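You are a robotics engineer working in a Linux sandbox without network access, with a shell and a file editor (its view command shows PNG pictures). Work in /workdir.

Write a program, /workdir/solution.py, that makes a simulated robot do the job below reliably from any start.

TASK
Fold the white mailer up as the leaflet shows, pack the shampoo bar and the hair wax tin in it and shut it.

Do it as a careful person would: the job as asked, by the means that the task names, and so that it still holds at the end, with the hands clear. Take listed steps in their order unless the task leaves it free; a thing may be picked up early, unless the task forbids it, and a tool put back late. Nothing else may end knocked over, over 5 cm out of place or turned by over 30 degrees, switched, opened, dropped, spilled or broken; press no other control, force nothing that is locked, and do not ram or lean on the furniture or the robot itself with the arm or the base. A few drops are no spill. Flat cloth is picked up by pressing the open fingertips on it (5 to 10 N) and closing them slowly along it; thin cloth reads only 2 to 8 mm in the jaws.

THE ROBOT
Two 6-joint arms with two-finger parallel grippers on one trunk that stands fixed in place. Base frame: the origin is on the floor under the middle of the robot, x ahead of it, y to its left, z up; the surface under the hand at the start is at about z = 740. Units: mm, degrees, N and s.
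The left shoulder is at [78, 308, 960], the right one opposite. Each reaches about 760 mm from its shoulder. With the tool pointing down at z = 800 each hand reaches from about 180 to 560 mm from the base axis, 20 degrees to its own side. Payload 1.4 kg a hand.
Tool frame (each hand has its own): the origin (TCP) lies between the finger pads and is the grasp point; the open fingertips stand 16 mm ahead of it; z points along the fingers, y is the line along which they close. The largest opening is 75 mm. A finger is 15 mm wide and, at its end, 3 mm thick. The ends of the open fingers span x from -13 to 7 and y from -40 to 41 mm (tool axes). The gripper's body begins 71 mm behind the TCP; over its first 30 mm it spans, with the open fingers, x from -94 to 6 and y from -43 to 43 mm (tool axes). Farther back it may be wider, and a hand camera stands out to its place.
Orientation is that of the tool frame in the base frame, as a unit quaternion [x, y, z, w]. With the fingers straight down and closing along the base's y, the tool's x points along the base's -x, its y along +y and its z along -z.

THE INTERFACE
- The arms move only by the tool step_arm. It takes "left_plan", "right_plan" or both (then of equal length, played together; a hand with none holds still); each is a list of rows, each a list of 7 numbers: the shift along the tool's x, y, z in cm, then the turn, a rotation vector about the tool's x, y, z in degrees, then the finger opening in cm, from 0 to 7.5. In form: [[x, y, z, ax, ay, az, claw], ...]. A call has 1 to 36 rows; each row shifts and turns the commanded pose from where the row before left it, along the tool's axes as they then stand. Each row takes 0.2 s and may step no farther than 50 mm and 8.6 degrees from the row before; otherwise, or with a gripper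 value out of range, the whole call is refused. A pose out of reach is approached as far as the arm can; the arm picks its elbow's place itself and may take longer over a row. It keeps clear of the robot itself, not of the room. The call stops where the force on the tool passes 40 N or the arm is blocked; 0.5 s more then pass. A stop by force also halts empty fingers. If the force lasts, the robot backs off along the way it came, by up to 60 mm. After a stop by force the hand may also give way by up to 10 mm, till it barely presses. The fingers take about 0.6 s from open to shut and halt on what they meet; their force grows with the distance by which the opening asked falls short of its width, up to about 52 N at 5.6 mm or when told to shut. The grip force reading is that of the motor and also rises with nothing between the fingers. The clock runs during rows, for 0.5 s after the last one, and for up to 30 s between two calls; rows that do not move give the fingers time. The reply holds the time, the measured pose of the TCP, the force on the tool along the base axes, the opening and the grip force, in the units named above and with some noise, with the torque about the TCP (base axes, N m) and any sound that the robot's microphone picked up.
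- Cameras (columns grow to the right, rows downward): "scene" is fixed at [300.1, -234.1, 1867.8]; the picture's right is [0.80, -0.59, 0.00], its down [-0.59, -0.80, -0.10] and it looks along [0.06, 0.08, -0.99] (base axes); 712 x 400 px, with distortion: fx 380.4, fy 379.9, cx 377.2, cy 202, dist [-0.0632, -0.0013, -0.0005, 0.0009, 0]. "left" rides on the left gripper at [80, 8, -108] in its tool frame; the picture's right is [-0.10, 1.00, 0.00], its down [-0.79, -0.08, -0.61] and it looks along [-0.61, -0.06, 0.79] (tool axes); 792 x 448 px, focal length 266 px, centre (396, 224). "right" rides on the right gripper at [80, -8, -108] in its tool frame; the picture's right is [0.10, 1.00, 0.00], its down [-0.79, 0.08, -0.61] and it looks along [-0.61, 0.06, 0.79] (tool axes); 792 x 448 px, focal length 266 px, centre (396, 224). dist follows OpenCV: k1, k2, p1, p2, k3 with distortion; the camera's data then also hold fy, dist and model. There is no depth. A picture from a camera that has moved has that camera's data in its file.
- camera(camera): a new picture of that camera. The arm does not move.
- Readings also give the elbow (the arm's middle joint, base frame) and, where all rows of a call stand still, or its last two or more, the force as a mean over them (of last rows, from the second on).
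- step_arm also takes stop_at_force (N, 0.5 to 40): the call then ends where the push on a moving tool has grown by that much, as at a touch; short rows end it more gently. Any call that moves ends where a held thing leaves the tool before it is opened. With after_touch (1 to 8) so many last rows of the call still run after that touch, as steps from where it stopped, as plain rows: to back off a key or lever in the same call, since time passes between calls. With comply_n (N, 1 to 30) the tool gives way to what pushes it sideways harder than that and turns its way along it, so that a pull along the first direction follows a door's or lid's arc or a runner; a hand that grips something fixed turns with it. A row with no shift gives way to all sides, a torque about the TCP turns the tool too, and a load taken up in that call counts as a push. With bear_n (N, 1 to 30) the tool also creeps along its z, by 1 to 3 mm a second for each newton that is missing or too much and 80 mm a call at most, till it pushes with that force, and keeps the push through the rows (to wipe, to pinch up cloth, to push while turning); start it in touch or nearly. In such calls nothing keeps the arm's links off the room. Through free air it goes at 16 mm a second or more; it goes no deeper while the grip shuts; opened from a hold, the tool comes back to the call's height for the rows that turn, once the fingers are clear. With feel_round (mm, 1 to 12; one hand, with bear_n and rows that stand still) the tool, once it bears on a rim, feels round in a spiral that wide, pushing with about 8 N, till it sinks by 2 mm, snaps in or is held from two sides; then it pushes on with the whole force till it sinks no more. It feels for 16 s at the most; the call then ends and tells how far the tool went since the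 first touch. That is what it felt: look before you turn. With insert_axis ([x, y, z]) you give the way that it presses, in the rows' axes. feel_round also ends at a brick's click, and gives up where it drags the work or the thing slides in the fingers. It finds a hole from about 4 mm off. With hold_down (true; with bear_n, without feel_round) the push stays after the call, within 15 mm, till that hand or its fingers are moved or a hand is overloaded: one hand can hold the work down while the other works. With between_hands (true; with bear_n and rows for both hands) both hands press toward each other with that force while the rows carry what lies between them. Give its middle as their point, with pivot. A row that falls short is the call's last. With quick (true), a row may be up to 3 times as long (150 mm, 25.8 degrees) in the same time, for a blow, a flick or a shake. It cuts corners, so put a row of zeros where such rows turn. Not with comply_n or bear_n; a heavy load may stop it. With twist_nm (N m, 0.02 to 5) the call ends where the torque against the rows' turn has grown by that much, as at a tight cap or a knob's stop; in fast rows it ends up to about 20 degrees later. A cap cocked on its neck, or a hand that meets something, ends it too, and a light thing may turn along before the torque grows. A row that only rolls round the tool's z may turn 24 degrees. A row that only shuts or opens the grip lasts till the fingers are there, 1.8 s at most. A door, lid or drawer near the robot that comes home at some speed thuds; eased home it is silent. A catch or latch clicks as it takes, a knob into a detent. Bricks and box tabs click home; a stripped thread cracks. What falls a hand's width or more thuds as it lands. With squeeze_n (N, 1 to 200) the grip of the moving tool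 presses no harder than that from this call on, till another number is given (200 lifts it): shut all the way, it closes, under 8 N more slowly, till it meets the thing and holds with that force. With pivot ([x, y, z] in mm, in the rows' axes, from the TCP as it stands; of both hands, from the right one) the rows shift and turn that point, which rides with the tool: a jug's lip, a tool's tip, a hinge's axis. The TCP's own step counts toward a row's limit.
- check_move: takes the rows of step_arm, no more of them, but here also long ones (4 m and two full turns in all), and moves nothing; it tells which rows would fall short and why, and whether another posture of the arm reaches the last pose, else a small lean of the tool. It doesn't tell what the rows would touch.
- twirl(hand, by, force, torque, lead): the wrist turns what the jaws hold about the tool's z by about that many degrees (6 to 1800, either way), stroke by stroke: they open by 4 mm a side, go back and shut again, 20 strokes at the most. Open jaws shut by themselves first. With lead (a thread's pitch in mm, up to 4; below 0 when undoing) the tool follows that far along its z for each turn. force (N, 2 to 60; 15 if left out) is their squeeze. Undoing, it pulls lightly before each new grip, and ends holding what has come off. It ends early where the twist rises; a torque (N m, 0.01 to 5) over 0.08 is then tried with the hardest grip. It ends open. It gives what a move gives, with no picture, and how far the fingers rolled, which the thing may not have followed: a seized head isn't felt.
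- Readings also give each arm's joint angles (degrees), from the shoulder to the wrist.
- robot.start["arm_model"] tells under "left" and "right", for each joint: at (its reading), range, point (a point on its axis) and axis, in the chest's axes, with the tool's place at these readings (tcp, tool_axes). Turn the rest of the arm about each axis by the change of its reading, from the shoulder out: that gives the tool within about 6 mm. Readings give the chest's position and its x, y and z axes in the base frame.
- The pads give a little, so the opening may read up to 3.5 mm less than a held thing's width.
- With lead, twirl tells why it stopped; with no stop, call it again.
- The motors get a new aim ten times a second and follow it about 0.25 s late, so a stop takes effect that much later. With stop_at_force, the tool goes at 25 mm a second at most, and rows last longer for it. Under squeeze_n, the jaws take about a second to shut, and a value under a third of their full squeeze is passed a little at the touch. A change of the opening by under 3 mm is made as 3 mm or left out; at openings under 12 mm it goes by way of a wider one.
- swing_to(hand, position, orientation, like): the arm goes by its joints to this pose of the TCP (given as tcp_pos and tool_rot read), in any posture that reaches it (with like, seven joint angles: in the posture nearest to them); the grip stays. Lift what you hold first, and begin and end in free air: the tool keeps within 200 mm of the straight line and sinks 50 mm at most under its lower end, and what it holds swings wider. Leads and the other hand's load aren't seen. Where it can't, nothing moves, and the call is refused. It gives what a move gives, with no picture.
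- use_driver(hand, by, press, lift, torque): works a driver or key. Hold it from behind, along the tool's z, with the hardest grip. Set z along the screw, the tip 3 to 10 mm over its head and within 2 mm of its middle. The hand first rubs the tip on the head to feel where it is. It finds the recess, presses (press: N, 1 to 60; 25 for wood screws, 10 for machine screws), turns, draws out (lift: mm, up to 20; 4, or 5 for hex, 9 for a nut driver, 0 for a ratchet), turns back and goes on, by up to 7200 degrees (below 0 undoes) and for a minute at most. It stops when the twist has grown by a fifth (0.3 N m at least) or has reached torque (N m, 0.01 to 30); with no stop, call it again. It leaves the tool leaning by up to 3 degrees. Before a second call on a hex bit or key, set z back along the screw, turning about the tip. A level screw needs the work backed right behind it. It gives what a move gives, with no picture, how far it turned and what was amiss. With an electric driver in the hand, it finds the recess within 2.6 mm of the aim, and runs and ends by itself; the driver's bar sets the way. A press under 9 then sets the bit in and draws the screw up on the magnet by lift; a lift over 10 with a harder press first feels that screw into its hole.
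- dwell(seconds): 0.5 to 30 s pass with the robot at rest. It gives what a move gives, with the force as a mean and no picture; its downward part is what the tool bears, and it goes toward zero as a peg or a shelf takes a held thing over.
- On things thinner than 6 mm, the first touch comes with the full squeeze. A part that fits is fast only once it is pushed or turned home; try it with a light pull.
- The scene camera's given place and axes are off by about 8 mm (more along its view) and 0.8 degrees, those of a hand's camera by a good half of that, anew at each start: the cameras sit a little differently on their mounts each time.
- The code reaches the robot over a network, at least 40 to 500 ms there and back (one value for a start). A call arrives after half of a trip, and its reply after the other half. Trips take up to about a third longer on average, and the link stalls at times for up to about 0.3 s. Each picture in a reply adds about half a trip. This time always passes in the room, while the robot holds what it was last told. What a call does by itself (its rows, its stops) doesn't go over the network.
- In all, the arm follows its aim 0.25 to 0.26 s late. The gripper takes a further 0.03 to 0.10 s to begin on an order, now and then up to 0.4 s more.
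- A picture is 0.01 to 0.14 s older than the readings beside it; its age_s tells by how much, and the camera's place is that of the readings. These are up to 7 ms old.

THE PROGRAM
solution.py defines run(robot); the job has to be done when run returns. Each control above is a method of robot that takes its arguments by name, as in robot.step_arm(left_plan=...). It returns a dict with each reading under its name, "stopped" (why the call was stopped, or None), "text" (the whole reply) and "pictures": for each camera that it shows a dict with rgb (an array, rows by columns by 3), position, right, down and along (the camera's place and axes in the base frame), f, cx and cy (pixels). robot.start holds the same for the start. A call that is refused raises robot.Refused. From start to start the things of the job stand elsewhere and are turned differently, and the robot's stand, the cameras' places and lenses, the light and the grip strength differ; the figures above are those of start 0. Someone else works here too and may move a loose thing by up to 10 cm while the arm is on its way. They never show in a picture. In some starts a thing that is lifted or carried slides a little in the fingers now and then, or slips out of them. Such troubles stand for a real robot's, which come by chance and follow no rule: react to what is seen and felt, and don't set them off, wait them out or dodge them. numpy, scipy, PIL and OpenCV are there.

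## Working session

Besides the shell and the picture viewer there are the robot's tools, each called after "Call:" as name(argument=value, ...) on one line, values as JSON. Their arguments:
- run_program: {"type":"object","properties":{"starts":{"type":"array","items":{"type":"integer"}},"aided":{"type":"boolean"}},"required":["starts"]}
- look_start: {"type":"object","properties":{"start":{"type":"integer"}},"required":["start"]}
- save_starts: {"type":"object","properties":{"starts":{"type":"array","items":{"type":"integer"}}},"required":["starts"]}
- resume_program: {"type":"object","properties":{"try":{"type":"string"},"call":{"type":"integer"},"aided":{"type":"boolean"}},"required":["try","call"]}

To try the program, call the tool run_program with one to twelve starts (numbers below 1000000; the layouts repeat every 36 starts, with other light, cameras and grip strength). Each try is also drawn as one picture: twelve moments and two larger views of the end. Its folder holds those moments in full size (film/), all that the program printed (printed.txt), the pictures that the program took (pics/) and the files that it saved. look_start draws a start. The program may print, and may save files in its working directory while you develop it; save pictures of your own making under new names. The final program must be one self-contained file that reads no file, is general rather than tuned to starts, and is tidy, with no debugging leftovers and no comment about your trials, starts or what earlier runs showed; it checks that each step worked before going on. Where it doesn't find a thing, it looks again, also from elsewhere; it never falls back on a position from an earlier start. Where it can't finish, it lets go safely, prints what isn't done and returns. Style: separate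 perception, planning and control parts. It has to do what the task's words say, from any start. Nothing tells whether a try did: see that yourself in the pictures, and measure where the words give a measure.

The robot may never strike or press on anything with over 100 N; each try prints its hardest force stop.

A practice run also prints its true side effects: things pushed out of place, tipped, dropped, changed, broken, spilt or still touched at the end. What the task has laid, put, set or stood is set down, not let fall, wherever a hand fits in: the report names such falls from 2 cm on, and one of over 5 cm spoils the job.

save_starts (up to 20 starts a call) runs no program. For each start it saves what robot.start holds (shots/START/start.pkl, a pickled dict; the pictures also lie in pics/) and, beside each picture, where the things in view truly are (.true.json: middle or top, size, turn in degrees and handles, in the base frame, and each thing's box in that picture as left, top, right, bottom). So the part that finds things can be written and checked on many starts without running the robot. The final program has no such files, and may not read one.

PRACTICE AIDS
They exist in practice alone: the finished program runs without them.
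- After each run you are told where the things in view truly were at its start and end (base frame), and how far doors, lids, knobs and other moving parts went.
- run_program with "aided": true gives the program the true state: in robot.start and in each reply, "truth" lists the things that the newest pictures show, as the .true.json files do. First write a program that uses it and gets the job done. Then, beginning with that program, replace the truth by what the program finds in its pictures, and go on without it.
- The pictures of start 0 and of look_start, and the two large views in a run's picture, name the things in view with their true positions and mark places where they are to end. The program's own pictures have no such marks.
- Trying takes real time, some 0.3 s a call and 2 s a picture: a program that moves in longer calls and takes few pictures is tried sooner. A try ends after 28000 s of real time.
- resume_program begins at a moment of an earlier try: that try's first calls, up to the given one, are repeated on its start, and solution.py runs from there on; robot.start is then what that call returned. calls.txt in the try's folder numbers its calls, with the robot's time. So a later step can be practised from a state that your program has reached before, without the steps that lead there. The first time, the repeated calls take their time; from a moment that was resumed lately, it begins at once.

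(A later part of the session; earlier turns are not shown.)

```bash
cd /workdir && cat dev/a_geom.py dev/c_plan.py
```

```text
"""Folds a roll-end mailer from its flat blank, packs two things in it and shuts it, with two arms."""
import cv2
import numpy as np
from scipy.spatial.transform import Rotation

HANDS = ('left', 'right')
SIDE = {'left': 1, 'right': -1}
X, Y, UP = np.eye(3)
TIP = np.array([3.0, 0.0, 16.0])


# ---------------------------------------------------------------- geometry

def unit(v):
    v = np.asarray(v, float)
    return v / np.linalg.norm(v)


def rotv(v):
    """Rotation matrix of a rotation vector (radians)."""
    x, y, z = v
    a = np.sqrt(x * x + y * y + z * z)
    if a < 1e-12:
        return np.eye(3)
    K = np.array([[0, -z, y], [z, 0, -x], [-y, x, 0]]) / a
    return np.eye(3) + np.sin(a) * K + (1 - np.cos(a)) * K @ K


def logr(R):
    """Rotation vector (radians) of a rotation matrix."""
    v = np.array([R[2, 1] - R[1, 2], R[0, 2] - R[2, 0], R[1, 0] - R[0, 1]]) / 2
    s, c = np.linalg.norm(v), (np.trace(R) - 1) / 2
    if c < -0.9:
        return Rotation.from_matrix(R).as_rotvec()
    return v * (np.arctan2(s, c) / s if s > 1e-9 else 1.0)


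def turn(axis, degrees):
    return rotv(unit(axis) * np.radians(degrees))


def frame(z, x):
    """Axes with z as given and x as near to the given one as can be."""
    z = unit(z)
    x = np.asarray(x, float)
    x = unit(x - z * (x @ z))
    return np.column_stack([x, np.cross(z, x), z])


def hom(R=None, t=None):
    T = np.eye(4)
    if R is not None:
        T[:3, :3] = R
    if t is not None:
        T[:3, 3] = t
    return T


def about(axis, degrees, point):
    """The turn about an axis through a point."""
    R = turn(axis, degrees)
    return hom(R, point - R @ point)


def inv(T):
    return hom(T[:3, :3].T, -T[:3, :3].T @ T[:3, 3])


def apply(T, X):
    return np.asarray(X, float) @ T[:3, :3].T + T[:3, 3]


def blend(A, B, u):
    """The pose at the fraction u of the way from A to B."""
    return hom(A[:3, :3] @ rotv(u * logr(A[:3, :3].T @ B[:3, :3])), A[:3, 3] + u * (B[:3, 3] - A[:3, 3]))


def apart(A, B):
    """Distance (mm) and angle (degrees) between two poses."""
    return np.linalg.norm(A[:3, 3] - B[:3, 3]), np.degrees(np.linalg.norm(logr(A[:3, :3].T @ B[:3, :3])))


def wrap(degrees):
    return (degrees + 180) % 360 - 180


def inside(outline, xy):
    """Which of the points lie in the polygon."""
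    P = np.asarray(outline, float)
    Q = np.roll(P, -1, 0)
    x, y = xy[..., 0, None], xy[..., 1, None]
    dy = np.where(Q[:, 1] == P[:, 1], 1e-9, Q[:, 1] - P[:, 1])
    crossed = ((P[:, 1] > y) != (Q[:, 1] > y)) & (x < P[:, 0] + (y - P[:, 1]) * (Q[:, 0] - P[:, 0]) / dy)
    return crossed.sum(-1) % 2 == 1


# ---------------------------------------------------------------- the mailer
# Its frame: origin in the middle of the floor panel, x to its right, y toward the lid, z up.

CARD = 3.0
TABLE = 740.0


def mirror(points):
    return [(-x, y) for x, y in points][::-1]


def arc(cx, cy, r, first, last, n=5):
    return [(cx + r * np.cos(a), cy + r * np.sin(a)) for a in np.radians(np.linspace(first, last, n))]


def panel_table():
    """name -> (parent, a point of its crease, direction away from the crease, outline), on the flat blank."""
    tuck = [(67.5, 212)] + arc(50.5, 248.7, 17, 0, 90)
    ear = [(80, 54.8), (124, 54.8), (127.3, 58), (127.3, 95.3), (103, 108.7), (80, 110.5)]
    table = {
        'floor': (None, (0, 0), (0, 1), [(83.2, -51.5), (83.2, 51.5), (-83.2, 51.5), (-83.2, -51.5)]),
        'front': ('floor', (0, -51.5), (0, -1),
                  [(-80, -51.5), (-80, -112)] + arc(0, -112, 9.5, 180, 0) + [(80, -112), (80, -51.5)]),
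        'back': ('floor', (0, 51.5), (0, 1), [(80, 51.5), (80, 112.5), (-80, 112.5), (-80, 51.5)]),
        'lid': ('back', (0, 112.5), (0, 1), [(72.1, 112.5), (72.1, 212), (-72.1, 212), (-72.1, 112.5)]),
        'tuck': ('lid', (0, 212), (0, 1), tuck + mirror(tuck)),
    }
    sides = {
        'outer': ('floor', 83.2, [(83.2, -53), (144.3, -53), (144.3, 53), (83.2, 53)]),
        'top': ('outer', 144.3, [(144.3, -49), (151.1, -49), (151.1, 49), (144.3, 49)]),
        'inner': ('top', 151.1, [(151.1, -49), (209.8, -46), (209.8, 46), (151.1, 49)]),
        'backear': ('back', 80, ear),
        'frontear': ('front', 80, [(x, -y) for x, y in ear][::-1]),
        'wing': ('lid', 72.1, [(72.1, 114.5), (85, 117.8), (97, 124.5), (110, 137.5), (123.5, 156),
                               (123.5, 187.5), (72.1, 204)]),
    }
    for tag, s in (('R', 1), ('L', -1)):
        for name, (parent, x, outline) in sides.items():
            table[name + tag] = (parent + tag if parent in sides else parent, (s * x, 0), (s, 0),
                                 outline if s > 0 else mirror(outline))
    return table


PANELS = panel_table()
NAMES = list(PANELS)
FOLDS = NAMES[1:]


def panel_poses(angles):
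    """Pose of each panel in the mailer's frame, for crease angles in degrees."""
    poses = {'floor': np.eye(4)}
    for name in FOLDS:
        parent, point, out, _ = PANELS[name]
        R = turn((out[1], -out[0], 0), angles.get(name, 0))
        c = np.array([*point, 0.0])
        poses[name] = poses[parent] @ hom(R, c - R @ c)
    return poses


def carried_by(name):
    """The panel and all that hang on it."""
    return [name] + [m for child in FOLDS if PANELS[child][0] == name for m in carried_by(child)]


# ---------------------------------------------------------------- the arms

def slab(x0, x1, y0, y1, z):
    return [(x, y, z) for x in (x0, x1) for y in (y0, y1)]


def hand_hulls(hand, opening):
    """Corners of convex pieces that make up a hand, in its tool frame."""
    cuts = [slab(-1, 7, 0, 1.6, 16), slab(-21, 7, 0, 6, -10), slab(-40, 7, 0, 16, -32),
            slab(-62, 7, 0, 23, -47), slab(-90, 7, 0, 23, -53), slab(-90, 7, 0, 23, -70)]
    hulls = [(np.array(a + b) + [0, opening / 2, 0]) * [1, s, 1] for s in (1, -1) for a, b in zip(cuts, cuts[1:])]
    hulls.append(np.array(slab(-94, 7, -43, 43, -62) + slab(-94, 7, -43, 43, -95)))
    hulls.append(np.array([(x, y, z) for x, y in arc(-44, 0, 33, 0, 315, 8) for z in (-95, -200)]))
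    y = 8 if hand == 'left' else -8
    hulls.append(np.array(slab(-15, 80, y - 7, y + 7, -112) + slab(-15, 80, y - 7, y + 7, -128)))
    hulls.append(np.array(slab(72, 104, y - 15, y + 15, -102) + slab(72, 104, y - 15, y + 15, -134)))
    return [h.astype(float) for h in hulls]


def camera_mount(hand):
    s = 1 if hand == 'left' else -1
    return hom(frame([-0.6092, -0.0596 * s, 0.7908], [-0.0974 * s, 0.9952, 0]), [79.8, 7.8 * s, -108.2])


class Chain:
    """Kinematics of one arm; angles in radians, without the joint that does not move."""
    MOVING = [0, 1, 3, 4, 5, 6]
    STRETCHED = np.radians(22)

    def __init__(self, start, hand):
        model = start['arm_model'][hand]
        chest = np.array(start['chest position'], float)
        self.at = np.radians(model['at'])[self.MOVING]
        self.limits = np.radians(model['range'])[self.MOVING]
        self.limits[2, 0] = self.STRETCHED
        self.points = np.array(model['point'])[self.MOVING] + chest
        self.axes = np.array([unit(a) for a in np.array(model['axis'])[self.MOVING]])
        x, _, z = model['tool_axes']
        self.tool = hom(frame(z, x), np.array(model['tcp']) + chest)

    def links(self, q):
        """Pose of the tool, and a point and the direction of each joint's axis."""
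        R, t = np.eye(3), np.zeros(3)
        points, axes = np.empty((6, 3)), np.empty((6, 3))
        for i in range(6):
            points[i], axes[i] = R @ self.points[i] + t, R @ self.axes[i]
            R = R @ rotv(self.axes[i] * (q[i] - self.at[i]))
            t = points[i] - R @ self.points[i]
        return hom(R, t) @ self.tool, points, axes

    def forward(self, q):
        return self.links(q)[0]

    def jacobian(self, q):
        T, points, axes = self.links(q)
        return np.vstack([np.cross(axes, T[:3, 3] - points).T, axes.T])

    def solve(self, goal, q, steps=40):
        """Joint angles for a pose, from a guess, and what is left of the error (mm)."""
        for _ in range(steps):
            T, points, axes = self.links(q)
            e = np.r_[goal[:3, 3] - T[:3, 3], 200 * logr(goal[:3, :3] @ T[:3, :3].T)]
            if e @ e < 0.01:
                break
            J = np.vstack([np.cross(axes, T[:3, 3] - points).T, 200 * axes.T])
            dq = np.linalg.solve(J.T @ J + 25 * np.eye(6), J.T @ e)
            q = np.clip(q + dq * min(1, 0.3 / np.abs(dq).max()), *self.limits.T)
        return q, np.linalg.norm(e)

    def rods(self, q):
        """Wrist and forearm as rods with round ends: both ends and the radius."""
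        _, points, axes = self.links(q)
        motor = points[4] + 15 * axes[4]
        return [(points[4], motor + 10 * axes[4], 36), (motor, points[3], 32), (points[3], points[2], 36)]

    def margin(self, q):
        """Degrees that are left to the nearest joint limit."""
        return np.degrees(min((q - self.limits[:, 0]).min(), (self.limits[:, 1] - q).min()))


class Reading:
    """What a reply tells about one arm."""

    def __init__(self, reply, hand):
        self.pose = hom(Rotation.from_quat(reply[hand + '_tool_rot']).as_matrix(), reply[hand + '_tcp_pos'])
        self.q = np.radians(reply[hand + '_joint angles'])[Chain.MOVING]
        self.opening = float(reply[hand + '_gripper_width'])
        self.force = np.array(reply[hand + '_force'], float)


# ---------------------------------------------------------------- planning
# Aims are made in the mailer's frame, with z counted from the table.

class Aim:
    """Where a hand is to be, how wide, and the load that it is to put on what it touches (N, N mm at the TCP)."""

    def __init__(self, pose, opening, load=None):
        self.pose, self.opening = pose, opening
        self.load = np.zeros(6) if load is None else load

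    def toward(self, other, u):
        return Aim(blend(self.pose, other.pose, u), self.opening + u * (other.opening - self.opening),
                   self.load + u * (other.load - self.load))

    def shifted(self, by):
        return Aim(hom(t=by) @ self.pose, self.opening, self.load)

    def backed(self, distance):
        """Drawn back along the fingers, without load."""
        return Aim(self.pose @ hom(t=[0, 0, -distance]), self.opening)

    def opened(self, opening):
        return Aim(self.pose, opening, self.load)

    def pushing(self, force, tip=TIP):
        return Aim(self.pose, self.opening, np.r_[force, np.cross(self.pose[:3, :3] @ tip, force)])

    def within(self, T):
        """This aim, given in the frame T, in the frame that T is given in."""
        return Aim(T @ self.pose, self.opening, (self.load.reshape(2, 3) @ T[:3, :3].T).ravel())


def tip_at(R, point, opening=0.0, tip=TIP):
    """The aim that puts a point of the hand, turned by R, at a place."""
    return Aim(hom(R, np.asarray(point, float) - R @ np.asarray(tip, float)), opening)


def leaning(toward, degrees):
    """Direction of fingers that point down and lean with their tips toward a level direction."""
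    a = np.radians(degrees)
    return unit([*toward[:2], 0]) * np.sin(a) - UP * np.cos(a)


def hand_axes(toward, degrees, camera):
    """Tool axes for fingers that lean with their tips toward a level direction, the camera on the given side."""
    return frame(leaning(toward, degrees), camera)


def from_side(out, lean, swing=0.0, roll=0.0):
    """Tool axes for a hand that leans out to a side with its camera below, then swung toward the lid and rolled."""
    return turn(UP, out[0] * swing) @ hand_axes(-out, lean, out) @ turn(UP, out[0] * roll)


def finger_tip(R, opening, side):
    """The end of the finger that lies toward a side, in the tool frame."""
    return TIP + [0, np.copysign(opening / 2, R[:, 1] @ side), 0]


def on_panel(name, point, angles):
    """Where a point of the flat blank (z from the card's middle) comes to lie, with z from the table."""
    return apply(panel_poses(angles)[name], point) + UP * CARD / 2


def panel_axes(name, angles):
    """The directions away from a panel's crease and out of its inner face."""
    R = panel_poses(angles)[name][:3, :3]
    return R @ [*PANELS[name][2], 0], R[:, 2]


def level_pose(x, y, yaw):
    return hom(turn(UP, yaw), [x, y, TABLE])


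class Stroke:
    """The way of a fingertip that pushes a panel round its crease from outside."""
    STANDOFF = 3.0

    def __init__(self, panel, radius, offset, axes, angles, yielding=lambda angle: {}):
        """The tip is 'radius' from the crease and 'offset' along it. For each angle 'axes' gives the tool's
        axes and 'yielding' the angles of other creases that give way."""
        self.panel, self.radius, self.axes, self.angles, self.yielding = panel, radius, axes, dict(angles), yielding
        _, point, out, _ = PANELS[panel]
        self.hinge = np.array([*point, 0.0]) + offset * np.abs([out[1], out[0], 0])
        self.point = self.hinge + radius * np.array([*out, 0]) - UP * self.STANDOFF

    def state(self, angle):
        return {**self.angles, **self.yielding(angle), self.panel: angle}

    def aim(self, angle, moment=0.0):
        state = self.state(angle)
        aim = tip_at(self.axes(angle), on_panel(self.panel, self.point, state))
        return aim.pushing(panel_axes(self.panel, state)[1] * moment / self.radius)

    def aims(self, first, last, first_moment=0.0, last_moment=0.0):
        n = int(abs(last - first) / 8) + 2
        return [self.aim(*v) for v in np.linspace([first, first_moment], [last, last_moment], n)[1:]]

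    def angle_at(self, tip, near):
        """The panel's angle, somewhere near the given one, when the fingertip is at this place."""
        out, normal = panel_axes(self.panel, self.state(near))
        arm = tip - on_panel(self.panel, self.hinge, self.state(near))
        return near + np.degrees(np.arctan2(arm @ normal, arm @ out) + self.STANDOFF / self.radius)


BLANK_MIDDLE = np.array([0.0, 50.0, 0.0])


def blank_between(now, goal, u):
    """The mailer's frame part way to a goal, turning about the middle of the blank."""
    return blend(now @ hom(t=BLANK_MIDDLE), goal @ hom(t=BLANK_MIDDLE), u) @ hom(t=-BLANK_MIDDLE)


def reachable(chain, hand, pose, q):
    """Joint angles for a pose, or None where it is near a joint's end or the robot's beam."""
    q, short = chain.solve(pose, q)
    points = np.vstack([apply(pose, h) for h in hand_hulls(hand, 0)[-3:]])
    if short > 1 or chain.margin(q) < 10 or ((points[:, 0] < 195) & (points[:, 2] < 960)).any():
        return None
    return q


def rest_posture(chain, pose):
    """Joint angles from which to search for those of a pose with the fingers more or less down."""
    out = pose[:2, 3] - chain.points[0, :2]
    q = np.radians([0, 30, 90, 60, 90, 0])
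    q[0] = -np.arctan2(out[1], out[0]) * np.sign(-chain.axes[0, 2])
    spin = logr(chain.forward(q)[:3, :3].T @ pose[:3, :3])[2]
    q[5] = np.clip(-spin, *chain.limits[5])
    return q


def plan_drag(chains, now, goal, on_table):
    """Hand and grip, on an outer wall, that take the flat blank farthest to a goal, and the part of the way."""
    options = []
    for hand, chain in chains.items():
        for x in (114, -114):
            for camera in (X, -X):
                for lean in (0, 15, -15, 30, -30):
                    grip = tip_at(hand_axes(X, lean, camera), [x, 0, CARD], 70)
                    above = now @ grip.shifted(60 * UP).pose
                    q, done, room = reachable(chain, hand, above, rest_posture(chain, above)), -1, 30
                    for u in np.linspace(0, 1, 13):
                        T = blank_between(now, goal, u)
                        if q is None or not on_table(apply(T, [[x, -45, 0], [x, 45, 0]])):
                            break
                        q = reachable(chain, hand, T @ grip.pose, q)
                        if q is not None:
                            done, room = u, min(room, chain.margin(q))
                    options.append((done + (room - abs(lean) / 2) / 300, done, hand, grip))
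    return max(options, key=lambda o: o[0])[1:]
```

```bash
cd /workdir && cat dev/d_control.py
```

```text
# ---------------------------------------------------------------- control

class Arm:
    """One arm's command, and what has been learnt about how its soft, sticky joints follow it."""
    STIFFNESS = 1000 * np.array([80, 80, 80, 11, 11.5, 10])
    CENTRE = np.array([350.0, 0.0, 800.0])
    FRICTION, SAG = slice(6, 12), slice(12, 18)
    SAG_SIGMA = np.radians(0.15)

    def __init__(self, chain):
        self.chain = chain
        self.x = np.r_[np.zeros(6), np.radians([0.25] * 6), np.zeros(6)]
        self.P = np.diag(np.r_[np.zeros(6), np.radians([0.07] * 6), [self.SAG_SIGMA] * 6] ** 2)
        self.command = self.q = self.way = self.aim = None

    def start_over(self, reading, aim):
        """Takes the place where the hand stands as its command, which is then known only roughly."""
        self.command, self.q, self.way, self.aim = reading.pose, reading.q, np.zeros(6), aim
        spread = np.linalg.inv(self.lever(reading.pose)) @ self.chain.jacobian(reading.q) * np.radians(0.45)
        self.P[:6] = self.P[:, :6] = 0
        self.P[:6, :6] = spread @ spread.T

    def lever(self, pose):
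        """How a small shift and turn about CENTRE moves a pose."""
        A = np.eye(6)
        A[:3, 3:] = np.cross(np.eye(3), pose[:3, 3] - self.CENTRE).T
        return A

    def command_for(self, pose, q, way, load):
        """What to ask of the joints so that they come to a pose, moving the given way and under a load."""
        lead = way * self.x[self.FRICTION] - self.x[self.SAG] + self.chain.jacobian(q).T @ load / self.STIFFNESS
        return self.chain.forward(q + lead) @ inv(self.chain.forward(q)) @ pose

    def advance(self, aim, command, q, way):
        keep = np.exp(-np.degrees(np.abs(q - self.q).max()) / 40)
        self.x[self.SAG] *= keep
        self.P[self.SAG] *= keep
        self.P[:, self.SAG] *= keep
        self.P[self.SAG, self.SAG] += (1 - keep ** 2) * self.SAG_SIGMA ** 2 * np.eye(6)
        self.aim, self.command, self.q, self.way = aim, command, q, way

    def learn(self, reading):
        """Learns from where the free hand has come to rest."""
        J = self.chain.jacobian(reading.q)
        H = np.hstack([self.lever(reading.pose), -J * self.way, J])
        off = np.r_[reading.pose[:3, 3] - self.command[:3, 3], logr(reading.pose[:3, :3] @ self.command[:3, :3].T)]
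        residual = off - H @ self.x
        noise = np.radians(0.08 + 0.15 * (1 - np.abs(self.way)))
        S = H @ self.P @ H.T + (J * noise ** 2) @ J.T + np.diag([0.02] * 3 + [1e-6] * 3)
        if residual @ np.linalg.solve(S, residual) > 60:
            return
        gain = self.P @ H.T @ np.linalg.inv(S)
        self.x += gain @ residual
        self.P -= gain @ H @ self.P
        R = rotv(self.x[3:6])
        self.command = hom(R, self.x[:3] + self.CENTRE - R @ self.CENTRE) @ self.command
        self.x[:6] = 0


class Rig:
    """The arms and cameras, moved and read in true poses."""
    clicked = False

    def __init__(self, robot):
        self.robot = robot
        self.chains = {h: Chain(robot.start, h) for h in HANDS}
        self.belief = Belief(self.chains)
        self.arms = {h: Arm(self.chains[h]) for h in HANDS}
        self.clicked = False
        self.take(robot.start)
        for hand in HANDS:
            self.arms[hand].start_over(self.readings[hand], Aim(self.tool(hand), self.readings[hand].opening))

    def take(self, reply):
        self.readings = {h: Reading(reply, h) for h in HANDS}
        self.clicked |= 'heard: click' in reply.get('text', '')

    def tool(self, hand):
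        """Where the hand is."""
        return self.belief.tool(hand, self.readings[hand].pose, self.readings[hand].q)

    def aim(self, hand):
        return self.arms[hand].aim

    def look(self, camera):
        return View(camera, self.robot.camera(camera=camera)['pictures'][camera], self.readings)

    def wait(self, seconds):
        self.take(self.robot.dwell(seconds=seconds))

    def next_row(self, hand, last, aim):
        """The row that leads on to an aim, and the state after it: aim, command, joint angles, their way."""
        _, command, q, way = last
        pose, q_new, _ = self.belief.reading_for(hand, aim.pose, q)
        way = np.clip(way + np.degrees(q_new - q) / 0.1, -1, 1)
        D = inv(command) @ self.arms[hand].command_for(pose, q_new, way, aim.load)
        spin = logr(D[:3, :3])
        spin *= min(1, np.radians(8.5) / (np.linalg.norm(spin) + 1e-12))
        shift = D[:3, 3] * min(1, 49 / (np.linalg.norm(D[:3, 3]) + 1e-12))
        row = [float(v) for v in (*shift / 10, *np.degrees(spin), np.clip(aim.opening, 0, 75) / 10)]
        return row, (aim, command @ hom(rotv(spin), shift), q_new, way)

    def rows(self, paths, step, swing):
        """Cuts paths of equal length into short steps: for each hand a list of rows with the states after them."""
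        rows = {h: [(None, (a.aim, a.command, a.q, a.way))] for h, a in self.arms.items() if h in paths}
        for goals in zip(*paths.values()):
            legs = {h: (rows[h][-1][1][0], goal) for h, goal in zip(paths, goals)}
            n = 1
            for begin, goal in legs.values():
                far, turned = apart(begin.pose, goal.pose)
                n = max(n, far / step, turned / swing, np.abs(goal.load - begin.load)[:3].max() / 1.5)
            n = int(np.ceil(n))
            for h, (begin, goal) in legs.items():
                for i in range(n):
                    rows[h].append(self.next_row(h, rows[h][-1][1], begin.toward(goal, (i + 1) / n)))
        return {h: r[1:] for h, r in rows.items()}

    def play(self, paths, step=20.0, swing=6.0, rest=0, free=False, **options):
        """Takes the hands through lists of aims of equal length; tells whether they got through."""
        rows = self.rows(paths, step, swing)
        for r in rows.values():
            r += [([0.0] * 6 + r[-1][0][6:], r[-1][1])] * (rest + free)
        for i in range(0, len(next(iter(rows.values()))), 36):
            part = {h: r[i:i + 36] for h, r in rows.items()}
            reply = self.robot.step_arm(**{h + '_plan': [row for row, _ in r] for h, r in part.items()}, **options)
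            self.take(reply)
            for h, r in part.items():
                self.arms[h].advance(*r[-1][1])
            if reply['stopped'] or 'short' in reply['text']:
                for h in rows:
                    self.arms[h].start_over(self.readings[h], Aim(self.tool(h), self.aim(h).opening))
                return False
        if free:
            for h in rows:
                self.arms[h].learn(self.readings[h])
        return True

    def move(self, hand, *aims, **options):
        return self.play({hand: aims}, **options)

    def place(self, hand, *aims, within=1.0, **options):
        """Moves a free hand, and corrects it till its fingertips are that near (mm) to the last aim."""
        through = self.move(hand, *aims, free=True, **options)
        for _ in range(3):
            if not through or np.linalg.norm(apply(self.tool(hand), TIP) - apply(aims[-1].pose, TIP)) < within:
                break
            self.arms[hand].q = self.readings[hand].q
            through = self.move(hand, aims[-1], free=True)
        return through

    def compliance(self, hand, direction, tip=TIP):
        """How far (mm) a point of the hand gives for each newton along a direction."""
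        wrench = self.aim(hand).pushing(direction, tip).load
        torques = self.chains[hand].jacobian(self.arms[hand].q).T @ wrench
        return torques @ (torques / Arm.STIFFNESS)


class Bench:
    """Handling of the mailer, in its own frame."""

    def __init__(self, rig):
        self.rig, self.belief = rig, rig.belief

    def frame(self):
        x, y, _, _, _, yaw = self.belief.x[Belief.BOX]
        return level_pose(x, y, np.degrees(yaw))

    def axis(self, direction):
        """The level axis of the mailer that is nearest to a direction of the base frame."""
        local = self.frame()[:3, :3].T @ direction
        return max((X, -X, Y, -Y), key=lambda a: a @ local)

    def aim(self, hand):
        return self.rig.aim(hand).within(inv(self.frame()))

    def tip(self, hand, tip=TIP):
        return apply(inv(self.frame()) @ self.rig.tool(hand), tip)

    def move(self, hand, *aims, **options):
        return self.rig.move(hand, *[a.within(self.frame()) for a in aims], **options)

    def place(self, hand, *aims, **options):
        return self.rig.place(hand, *[a.within(self.frame()) for a in aims], **options)

    def park(self, *hands):
        self.rig.play({h: [Aim(hom(frame(-UP, -X), [330, SIDE[h] * 340, 920]), self.rig.aim(h).opening)]
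                       for h in hands}, step=40, swing=8, free=True)

    def hold(self, hand, R, point, *via, force=20.0):
        """Presses the shut fingers on the floor panel."""
        touch = tip_at(R, [*point, CARD])
        self.place(hand, *via, touch.shifted(12 * UP))
        self.move(hand, touch.pushing(-3 * UP), touch.pushing(-force * UP), step=4)

    def let_go(self, hand, *via):
        eased = self.aim(hand).backed(0)
        self.move(hand, eased, eased.shifted(12 * UP), step=6)
        self.move(hand, *via, free=True)

    def bend(self, hand, stroke, first, peak, moment, first_moment=0.0):
        """Pushes a panel round till the fingertip tells that it is at the peak; returns that angle and the moment."""
        self.move(hand, *stroke.aims(first, peak, first_moment, moment), step=8)
        for _ in range(6):
            angle = stroke.angle_at(self.tip(hand), peak)
            if angle > peak - 1.5 or moment > 15 * stroke.radius:
                break
            push = self.frame()[:3, :3] @ panel_axes(stroke.panel, stroke.state(peak))[1]
            force = 0.8 * np.radians(peak - angle) * stroke.radius / self.rig.compliance(hand, push)
            moment += np.clip(force, 0.5, 2.5) * stroke.radius
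            self.move(hand, stroke.aim(peak, moment))
        return stroke.angle_at(self.tip(hand), peak), moment

    def drag(self, goal, on_table):
        """Slides the flat blank toward a goal with two fingertips; tells whether any grip would do it."""
        now = self.frame()
        done, hand, grip = plan_drag(self.rig.chains, now, goal, on_table)
        if done <= 0:
            return False
        self.place(hand, grip.shifted(70 * UP), grip.shifted(12 * UP), step=30, within=3)
        pressed = grip.pushing(-7 * UP)
        self.move(hand, grip.pushing(-2 * UP), pressed, step=4)
        held = inv(self.rig.tool(hand)) @ now
        path = [pressed.within(blank_between(now, goal, u)) for u in np.linspace(0, done, 13)[1:]]
        self.rig.move(hand, *path, step=10, swing=4)
        T = self.rig.tool(hand) @ held
        self.belief.place_box(T[0, 3], T[1, 3], np.degrees(np.arctan2(T[1, 0], T[0, 0])), 8, 4)
        self.let_go(hand, grip.shifted(90 * UP))
        self.park(hand)
        return True
```

```bash
cd /workdir && cat dev/e_job.py
```

```text
# ---------------------------------------------------------------- the job

class Job(Bench):
    UPRIGHT = 86.0

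    def prise(self, hand, panel, edge, offset, bends, R, top, push):
        """Lifts a flat edge by friction against one finger, so far that the crease keeps a little of the bend."""
        out = np.array([*PANELS[panel][2], 0.0])
        end = list(bends)[-1]
        point = out * edge + np.abs(np.cross(out, UP)) * offset - UP * CARD / 2
        hinge = Stroke(panel, 1, offset, None, {}).hinge
        tip = finger_tip(R, 70, out)
        at = tip_at(R, on_panel(end, point, {}), 70, tip)
        self.place(hand, at.shifted(12 * out + 50 * UP), at.shifted(7 * out + 10 * UP))
        self.glance(hand)
        path = [at.shifted(6 * out + UP), at.shifted(6 * out).pushing(-3 * UP, tip),
                at.pushing(-2 * out - 3 * UP, tip), at.pushing(-push * out - 2 * UP, tip)]
        self.move(hand, *path, step=3)
        path = []
        for angle in np.linspace(0, top, 9)[1:]:
            strain = min(angle / 18, 1)
            state = {panel: angle, **{name: strain * most for name, most in bends.items()}}
            place = on_panel(end, point, state)
            chord = unit(place - hinge)
            aim = tip_at(rotv(0.7 * logr(panel_poses(state)[end][:3, :3])) @ R, place, 70, tip)
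            path.append(aim.pushing(-push * chord + 2.0 * strain * unit(UP - chord * chord[2]), tip))
        self.move(hand, *path, step=6); show(self.rig, hand, tip, 'prised')
        self.move(hand, *path[-2::-1], at.shifted(4 * UP), at.shifted(20 * out + 15 * UP), step=10)

    def get_under(self, hand, stroke, edge, deeper=0):
        """Slides the shut fingers under a raised edge."""
        out = np.array([*PANELS[stroke.panel][2], 0.0])
        under = tip_at(stroke.axes(0), [*stroke.point[:2], 1.5])
        before = edge - stroke.point @ out
        self.place(hand, under.shifted((before + 30) * out + 30 * UP), under.shifted((before + 12) * out + 6 * UP))
        self.move(hand, under.shifted((before + 8) * out), under.shifted(-deeper * out), step=4)

    def set_upright(self, hand, stroke, angle, moment):
        """Bends a wall past upright, a little more each time, till it springs back to upright."""
        peak = 112.0
        for _ in range(5):
            reached, moment = self.bend(hand, stroke, angle, peak, moment); show(self.rig, hand, TIP, 'peak %.0f reached %.0f M %.0f' % (peak, reached, moment))
            angle = max(0.45 * reached + 8, 68)
            self.move(hand, *stroke.aims(peak, angle, moment, 0), step=10)
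            rest = self.see_angle(stroke.panel, 0.6 * reached)
            if rest > self.UPRIGHT - 2.5:
                return True
            peak = min(reached + (self.UPRIGHT - rest) / (rest / reached + 0.1), 152)
        return False

    def raise_back(self):
        near = self.axis(-X)
        pusher, holder = ('right', 'left') if self.axis(-Y) @ Y > 0 else ('left', 'right')
        R = hand_axes(Y, 52, near)
        self.hold(holder, R, (0, -25), tip_at(R, [0, -70, 70]), force=22)
        self.prise(pusher, 'back', 265.7, 0, {'lid': 12, 'tuck': 4}, hand_axes(-Y, 7, near), 30, 4.5)
        self.see_angle('back', 3)
        self.checkpoint()
        axes = lambda angle: hand_axes(-Y, np.interp(angle, [30, 75, 110], [46, 55, 48]), near)
        far = Stroke('back', 206, 0, axes, {})
        self.get_under(pusher, far, 265.7)
        self.move(pusher, *far.aims(2, 20, 0, 300), *far.aims(20, 108, 300, 300), step=12); show(self.rig, pusher, TIP, 'far')
        self.move(pusher, *far.aims(108, 74, 300, 0), step=15)
        stroke = Stroke('back', 50, 0, axes, {})
        self.belief.expect(3, back=74)
        self.move(pusher, stroke.aim(74), step=12); show(self.rig, pusher, TIP, 'slid')
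        self.checkpoint()
        self.set_upright(pusher, stroke, 74, 130)
        self.move(pusher, self.aim(pusher).shifted(60 * Y))
        self.let_go(holder, tip_at(R, [0, -70, 70]))

    def raise_front(self):
        near = self.axis(-X)
        holder, pusher = ('right', 'left') if self.axis(-Y) @ Y > 0 else ('left', 'right')
        angles = self.belief.angles()
        up, normal = panel_axes('tuck', angles)
        R = frame(-up * np.cos(0.4) - near * np.sin(0.4), near)
        grip = tip_at(R, on_panel('tuck', [0, 243, 0], angles), 30)
        self.place(holder, grip.backed(60).shifted(60 * Y), grip.backed(45), grip, within=2)
        self.move(holder, grip.opened(0), squeeze_n=15, rest=4); show(self.rig, holder, TIP, 'pinch')
        tipped = [grip.opened(0).within(about(-X, a, [0, 53, 0])) for a in (10, 20, 30)]
        self.move(holder, *tipped, step=10); show(self.rig, holder, TIP, 'tipped')
        stroke = Stroke('front', 44, 20 * near[0], lambda angle: hand_axes(Y, np.interp(angle, [90, 130], [48, 57]), near), {})
        self.glance(pusher)
        self.get_under(pusher, stroke, 112); show(self.rig, pusher, TIP, 'under')
        self.move(holder, *tipped[1::-1], grip.opened(0), step=10)
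        self.move(holder, grip, rest=2)
        self.glance(pusher)
        R, x = turn(X, 8) @ hand_axes(-near, 25, near), 20 * near[0]
        over = [tip_at(hand_axes(-near, 40, near), [x, y, 235]) for y in (70, 0)] + [tip_at(R, [x, 8, 70])]
        self.hold(holder, R, (x, 22), grip.backed(35), *over, force=24)
        self.glance(holder, pusher, loose=(4, 2))
        self.checkpoint()
        self.move(pusher, *stroke.aims(20, 70, 280, 250), step=8); show(self.rig, pusher, TIP, 'mid')
        self.set_upright(pusher, stroke, 70, 150)
        self.move(pusher, self.aim(pusher).shifted(-50 * Y + 30 * UP))
        self.let_go(holder, over[-1])

    def turn_to(self, hand, goal):
        """Takes the front wall between the fingers and slides the mailer to a pose."""
        now, angles = self.frame(), self.belief.angles()
        s = -SIDE[hand]
        grip = tip_at(turn(X, 90 - angles['front']) @ hand_axes(-s * X, 25, s * X), on_panel('front', [s * 20, -90, 0], angles), 30)
        self.place(hand, grip.backed(45), grip, step=30, within=2)
        self.move(hand, grip.opened(0), squeeze_n=25, rest=4)
        held = inv(self.rig.tool(hand)) @ now
        self.rig.move(hand, *[grip.opened(0).within(blend(now, goal, u)) for u in np.linspace(0, 1, 9)[1:]], step=12, swing=5)
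        T = self.rig.tool(hand) @ held
        self.belief.place_box(T[0, 3], T[1, 3], np.degrees(np.arctan2(T[1, 0], T[0, 0])), 3, 2)
        self.move(hand, self.aim(hand).opened(30), rest=2)
        self.move(hand, self.aim(hand).backed(60), free=True)

    def fold_ear(self, hand, ear, out, peak=156):
        angles = self.belief.angles()
        end = np.sign(PANELS[ear][3][0][1])
        first, last = np.array([(53, -8, 90), (58, -45, 82)] if end > 0 else [(45, -5, 20), (45, 20, 20)])
        axes = lambda angle: from_side(out, *(first + (last - first) * np.interp(angle, [20, 140], [0, 1])))
        stroke = Stroke(ear, 28, end * (51.5 + (9 if end > 0 else 16)), axes, angles)
        ready = stroke.aim(angles[ear]).shifted(end * 12 * Y)
        self.place(hand, ready.shifted(40 * out + 75 * UP), ready.shifted(20 * out + 5 * UP), ready, step=30, within=2)
        self.move(hand, *stroke.aims(angles[ear], 20, 0, 35), *stroke.aims(20, 70, 35, 45), step=8); show(self.rig, hand, TIP, 'ear70')
        reached, moment = self.bend(hand, stroke, 70, peak, 45, 45); show(self.rig, hand, TIP, 'reached %.0f M %.0f' % (reached, moment))
        self.rig.wait(7)
        self.move(hand, *stroke.aims(peak, 100, moment, 0), step=10)
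        away = self.aim(hand).backed(0)
        self.belief.expect(5, **{ear: 90})
        self.move(hand, away.shifted(25 * out), away.shifted(60 * out + 10 * UP), free=True)
        self.see_angle(ear, 90)

    def nudge_back(self, hand, out):
        """Pushes the back wall upright by the lid's wing."""
        angles = self.belief.angles()
        R = from_side(out, 53, 0, 90)
        at = lambda back: tip_at(R, on_panel('wingR' if out[0] > 0 else 'wingL', 100 * out + 148 * Y - 5 * UP, {**angles, 'back': back}))
        first = at(angles['back'] - 8)
        self.move(hand, first.shifted(45 * out), first, at(94), at(80), step=10); show(self.rig, hand, TIP, 'nudged')
        self.move(hand, at(76), at(76).shifted(60 * out), at(95).shifted(70 * out), free=True)
        self.see_angle('back', 84)

    def line_up_ears(self, hand, out):
        """Nearly closes the fingers on both ears of a side, which sets them in line."""
        grip = tip_at(hand_axes(Y, 38, -Y), 80 * out + 12 * Y + 13 * UP)
        wide = grip.shifted(-8 * out).opened(50)
        self.place(hand, wide.backed(45).shifted(60 * UP), wide.backed(45).shifted(15 * UP), wide, step=30, within=2)
        self.move(hand, grip.opened(20), grip.opened(4), rest=2); show(self.rig, hand, TIP, 'straddled')
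        self.release(hand)

    def raise_side(self, hand, holder, tag, out):
        axes = lambda angle: turn(Y, out[0] * np.interp(angle, [20, 90], [55, 40])) @ hand_axes(Y, np.interp(angle, [20, 90], [0, 34]), -Y)
        far = Stroke('outer' + tag, 110, -15, axes, {})
        pressed = self.aim(holder)
        tipped = lambda angle: pressed.backed(0).pushing(-2 * UP).within(about(-out[0] * Y, angle, -83 * out))
        self.move(holder, tipped(0), tipped(8), step=8); show(self.rig, holder, TIP, 'tipped')
        self.glance(hand)
        self.get_under(hand, far, 209.8); show(self.rig, hand, TIP, 'under')
        self.move(holder, tipped(0), pressed, step=8); show(self.rig, holder, TIP, 'down')
        self.glance(hand)
        self.move(hand, *far.aims(5, 20, 0, 150), *far.aims(20, 93, 150, 130), step=12); show(self.rig, hand, TIP, 'raised')

    def roll_over(self, hand, tag, out):
        outer, top, inner = (name + tag for name in ('outer', 'top', 'inner'))
        axes = lambda lean: turn(Y, out[0] * lean) @ hand_axes(Y, 34, -Y)

        def rolled(angle, anchored=1.0, radius=32, moment=130):
            bent = min(angle - 8, 92)
            state = {outer: 90, top: bent, inner: angle - bent}
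            point = on_panel(inner, out * (151.1 + radius) - CARD / 2 * UP, state)
            lean = min(0.47 * (180 - angle), 57)
            opening = (84.7 - point @ out) / np.cos(np.radians(lean)) if angle > 60 else 62
            aim = tip_at(axes(lean), point, opening, finger_tip(axes(lean), opening, -out))
            force = panel_axes(inner, state)[1] * moment / np.interp(angle, [90, 100], [radius + 7, radius])
            lacking = 190 - np.cross(point - 83.2 * out, force) @ np.cross(out, UP)
            aim = aim.pushing(force - anchored * out * max(lacking / 30, 4))
            aim.state = state
            return aim

        def pinching(lean):
            tip = finger_tip(axes(lean), min(self.rig.readings[hand].opening, 22), out)
            return tip_at(axes(lean), 84.7 * out + 32 * UP, 0, tip).pushing(-3 * out)

        def see(tag):
            R, w = self.aim(hand).pose[:3, :3], self.rig.readings[hand].opening
            show(self.rig, hand, finger_tip(R, w, -out), tag + ' o' + str(self.tip(hand, finger_tip(R, w, out))))

        self.move(hand, rolled(16, 0, 36, 60), rolled(30, 0), rolled(45, 0), rolled(60, 0), rolled(60), step=8); see('anchored')
        self.move(hand, *[rolled(a) for a in range(65, 161, 5)], step=6); see('rolled')
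        self.checkpoint()
        self.rig.clicked = False
        for _ in range(6):
            self.move(hand, pinching(-3), pinching(7), squeeze_n=18, swing=2, rest=1); see('rocked')
            if self.rig.readings[hand].opening < 11.5:
                break
        self.belief.expect(3, **{outer: 90, top: 90, inner: 90})
        shut = tip_at(axes(0), 80 * out + 32 * UP)
        for squeeze, push in ((7, 13), (13, 24)):
            self.move(hand, shut, squeeze_n=squeeze, rest=2)
            self.move(hand, shut.pushing(-push * UP), rest=1); see('dragged')
            if self.rig.clicked:
                break
        self.release(hand, 65)
        return self.rig.clicked

    def press_wall(self, hand, out, force=10, x=78):
        """Presses a fingertip on top of a finished side wall."""
        touch = tip_at(turn(Y, out[0] * 30) @ hand_axes(Y, 30, -Y), x * out - 5 * Y + 64 * UP)
        self.place(hand, touch.backed(30), touch.shifted(8 * UP), within=1.5)
        self.move(hand, touch.pushing(-3 * UP), touch.pushing(-force * UP), step=4); show(self.rig, hand, TIP, 'pressed')
        return touch

    def take_front(self, hand, lean=28):
        """Takes the front wall between the fingers, near the hand's own end of it, and presses it down upright."""
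        s, angles = -SIDE[hand], self.belief.angles()
        upright = tip_at(hand_axes(-s * X, lean, s * X), [s * (65 - 0.75 * lean), -51.5, 33], 30)
        grip = upright.within(about(X, 90 - angles['front'], np.array([0, -51.5, CARD / 2])))
        self.place(hand, grip.backed(40).shifted(30 * UP), grip.backed(40), grip, step=30, within=2)
        self.move(hand, grip.opened(0), squeeze_n=30, rest=4)
        self.move(hand, upright.opened(0), upright.opened(0).pushing(-22 * UP)); show(self.rig, hand, TIP, 'front')
        self.belief.expect(2, front=90)

    def release(self, hand, back=45, up=40):
        eased = self.aim(hand).backed(0)
        self.move(hand, eased, eased.opened(30), rest=2)
        self.move(hand, eased.opened(30).backed(back), eased.opened(30).backed(back).shifted(up * UP), free=True)

    def fold_side(self, hand, first):
        holder = HANDS[hand == 'left']
        tag, out = hand[0].upper(), -SIDE[hand] * X
        self.take_front(holder)
        self.glance(hand)
        for ear in ('backear', 'frontear'):
            self.fold_ear(hand, ear + tag, out)
        self.line_up_ears(hand, out)
        if self.see_angle('back', 75) < 83:
            self.nudge_back(hand, out)
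        self.checkpoint()
        self.raise_side(hand, holder, tag, out)
        self.checkpoint()
        self.roll_over(hand, tag, out)
        touch = self.press_wall(hand, out)
        self.let_go(hand, touch.backed(70))
        self.release(holder)
        self.checkpoint()

    def fold_sides(self):
        self.fold_side('left', True)
        self.fold_side('right', False)

    def crease(self, hand, out, panel, point, lid, peak, seconds):
        """Takes a flap of the lid between the fingers and turns it to a peak, and the lid to an angle."""
        angles = self.belief.angles()

        def pinch(lid, angle, opening=0):
            state = {**angles, 'lid': lid, panel: angle}
            R = panel_poses(state)[panel][:3, :3] @ frame(-0.84 * out - 0.54 * Y, out)
            aim = tip_at(R, on_panel(panel, point, state), opening)
            aim.state = state
            return aim

        grip = pinch(angles['lid'], angles[panel], 30)
        self.place(hand, grip.backed(60), grip, step=30, within=2)
        self.move(hand, grip.opened(0), squeeze_n=30, rest=4); show(self.rig, hand, TIP, 'pinched')
        turned = lambda u: pinch(angles['lid'] + (lid - angles['lid']) * u ** 1.5, u * peak)
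        self.move(hand, *[turned(u) for u in np.linspace(0, 1, 10)[1:]]); show(self.rig, hand, TIP, 'creased')
        self.rig.wait(seconds)
        self.move(hand, turned(0.78), turned(0.55))
        self.belief.expect(5, **{name: turned(0.55).state[name] for name in ('lid', panel)})
        self.release(hand, 50, 0)
        self.see_angle(panel, 0.55 * peak)

    def fold_wing(self, hand, tag, out, peak=149):
        wing = 'wing' + tag
        self.crease(hand, out, wing, 94 * out + 165 * Y, self.belief.angles()['lid'], 55, 0.5)
        angles = self.belief.angles()
        axes = lambda angle: from_side(out, *[np.interp(angle, [20, 90, 160], v) for v in ([62, 68, 75], [-5, -20, -36], [90, 85, 85])])
        yielding = lambda angle: {'lid': angles['lid'] + np.interp(angle, [25, 55, 90, 160], [0, 6, 2, -5])}
        stroke = Stroke(wing, 40, 158, axes, angles, yielding)
        ready = stroke.aim(angles[wing] - 16)
        self.place(hand, ready.shifted(50 * out + 10 * UP), ready, step=30, within=2)
        self.move(hand, *stroke.aims(angles[wing], 55, 0, 100), step=8); show(self.rig, hand, TIP, 'wing55')
        reached, moment = self.bend(hand, stroke, 55, peak, 100, 100); show(self.rig, hand, TIP, 'reached %.0f M %.0f' % (reached, moment))
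        self.rig.wait(7)
        self.move(hand, *stroke.aims(peak, 92, moment, 0), step=10)
        self.belief.expect(5, **{wing: 92})
        away = self.aim(hand).backed(0)
        self.move(hand, away.shifted(25 * out), away.shifted(70 * out + 10 * UP), free=True)
        self.see_angle(wing, 92)

    def shut_lid(self, hand, out):
        angles = self.belief.angles()
        axes = lambda lean: turn(X, lean) @ hand_axes(-out, 45, out)

        def folding(lid, tuck, lid_moment=None):
            state = {**angles, 'lid': lid, 'tuck': tuck}
            point = on_panel('tuck', 8 * out + 248 * Y - CARD / 2 * UP, state)
            R = axes(max(lid + tuck / 2 - 90, 0))
            force = panel_axes('tuck', state)[1] * min(3 * (tuck - angles['tuck']), 130) / 36
            opening = 75
            if lid_moment is not None:
                normal, hinge = panel_axes('lid', state)[1], on_panel('lid', 112.5 * Y - CARD / 2 * UP, state)
                opening = (point - hinge) @ normal / abs(R[:, 1] @ normal)
                force = force + normal * (lid_moment - np.cross(point - hinge, force)[0]) / 68
            tip = finger_tip(R, opening, -Y)
            aim = tip_at(R, point, opening, tip).pushing(force, tip if lid_moment is None else TIP)
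            aim.state = state
            return aim

        def pressing(lid, lean, opening, force):
            state = {**angles, 'lid': lid, 'tuck': 90}
            tip = finger_tip(axes(lean), opening, Y)
            aim = tip_at(axes(lean), on_panel('lid', 8 * out + 176 * Y - CARD / 2 * UP, state), opening, tip)
            aim = aim.pushing(force * panel_axes('lid', state)[1], tip)
            aim.state = state
            return aim

        lid, tuck = angles['lid'], angles['tuck']
        touch = folding(lid, tuck)
        off = -panel_axes('tuck', angles)[1]
        self.place(hand, touch.shifted(15 * off + 80 * out), touch.shifted(10 * off), step=30, within=2)
        for a in (touch, folding(lid + 5, tuck + 10), folding(lid + 9, 85), folding(lid + 9, 100), folding(lid + 9, 116, 80)):
            self.move(hand, a, step=6); show(self.rig, hand, finger_tip(self.aim(hand).pose[:3, :3], a.opening, -Y), 'folding')
        for a in [folding(angle, 116, 130) for angle in (18, 32, 44, 56, 67)]:
            self.move(hand, a, step=6); show(self.rig, hand, finger_tip(self.aim(hand).pose[:3, :3], a.opening, -Y), 'lowering')
        self.checkpoint()
        for a in (pressing(69, 18, 46, 2), pressing(72, 4, 62, 2.5), pressing(82, 0, 72, 3), pressing(91, 0, 72, 4), pressing(91, 0, 72, 9)):
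            self.move(hand, a, step=6); show(self.rig, hand, finger_tip(self.aim(hand).pose[:3, :3], a.opening, Y), 'pressing')
        self.rig.wait(8)
        self.belief.expect(3, lid=90, tuck=90)
        self.let_go(hand, self.aim(hand).backed(70))

    def close_up(self):
        for hand in HANDS[::-1]:
            holder, tag, out = HANDS[hand == 'left'], hand[0].upper(), -SIDE[hand] * X
            self.take_front(holder, 38)
            self.glance(hand)
            if hand == 'right':
                self.crease(hand, out, 'tuck', 36 * out + 226 * Y, -32, 108, 7)
                self.checkpoint()
            self.fold_wing(hand, tag, out)
            self.release(holder)
            self.checkpoint()
        touch = self.press_wall(holder, -out, 18, 80.5)
        self.shut_lid(hand, out)
        self.let_go(holder, touch.backed(70))
```

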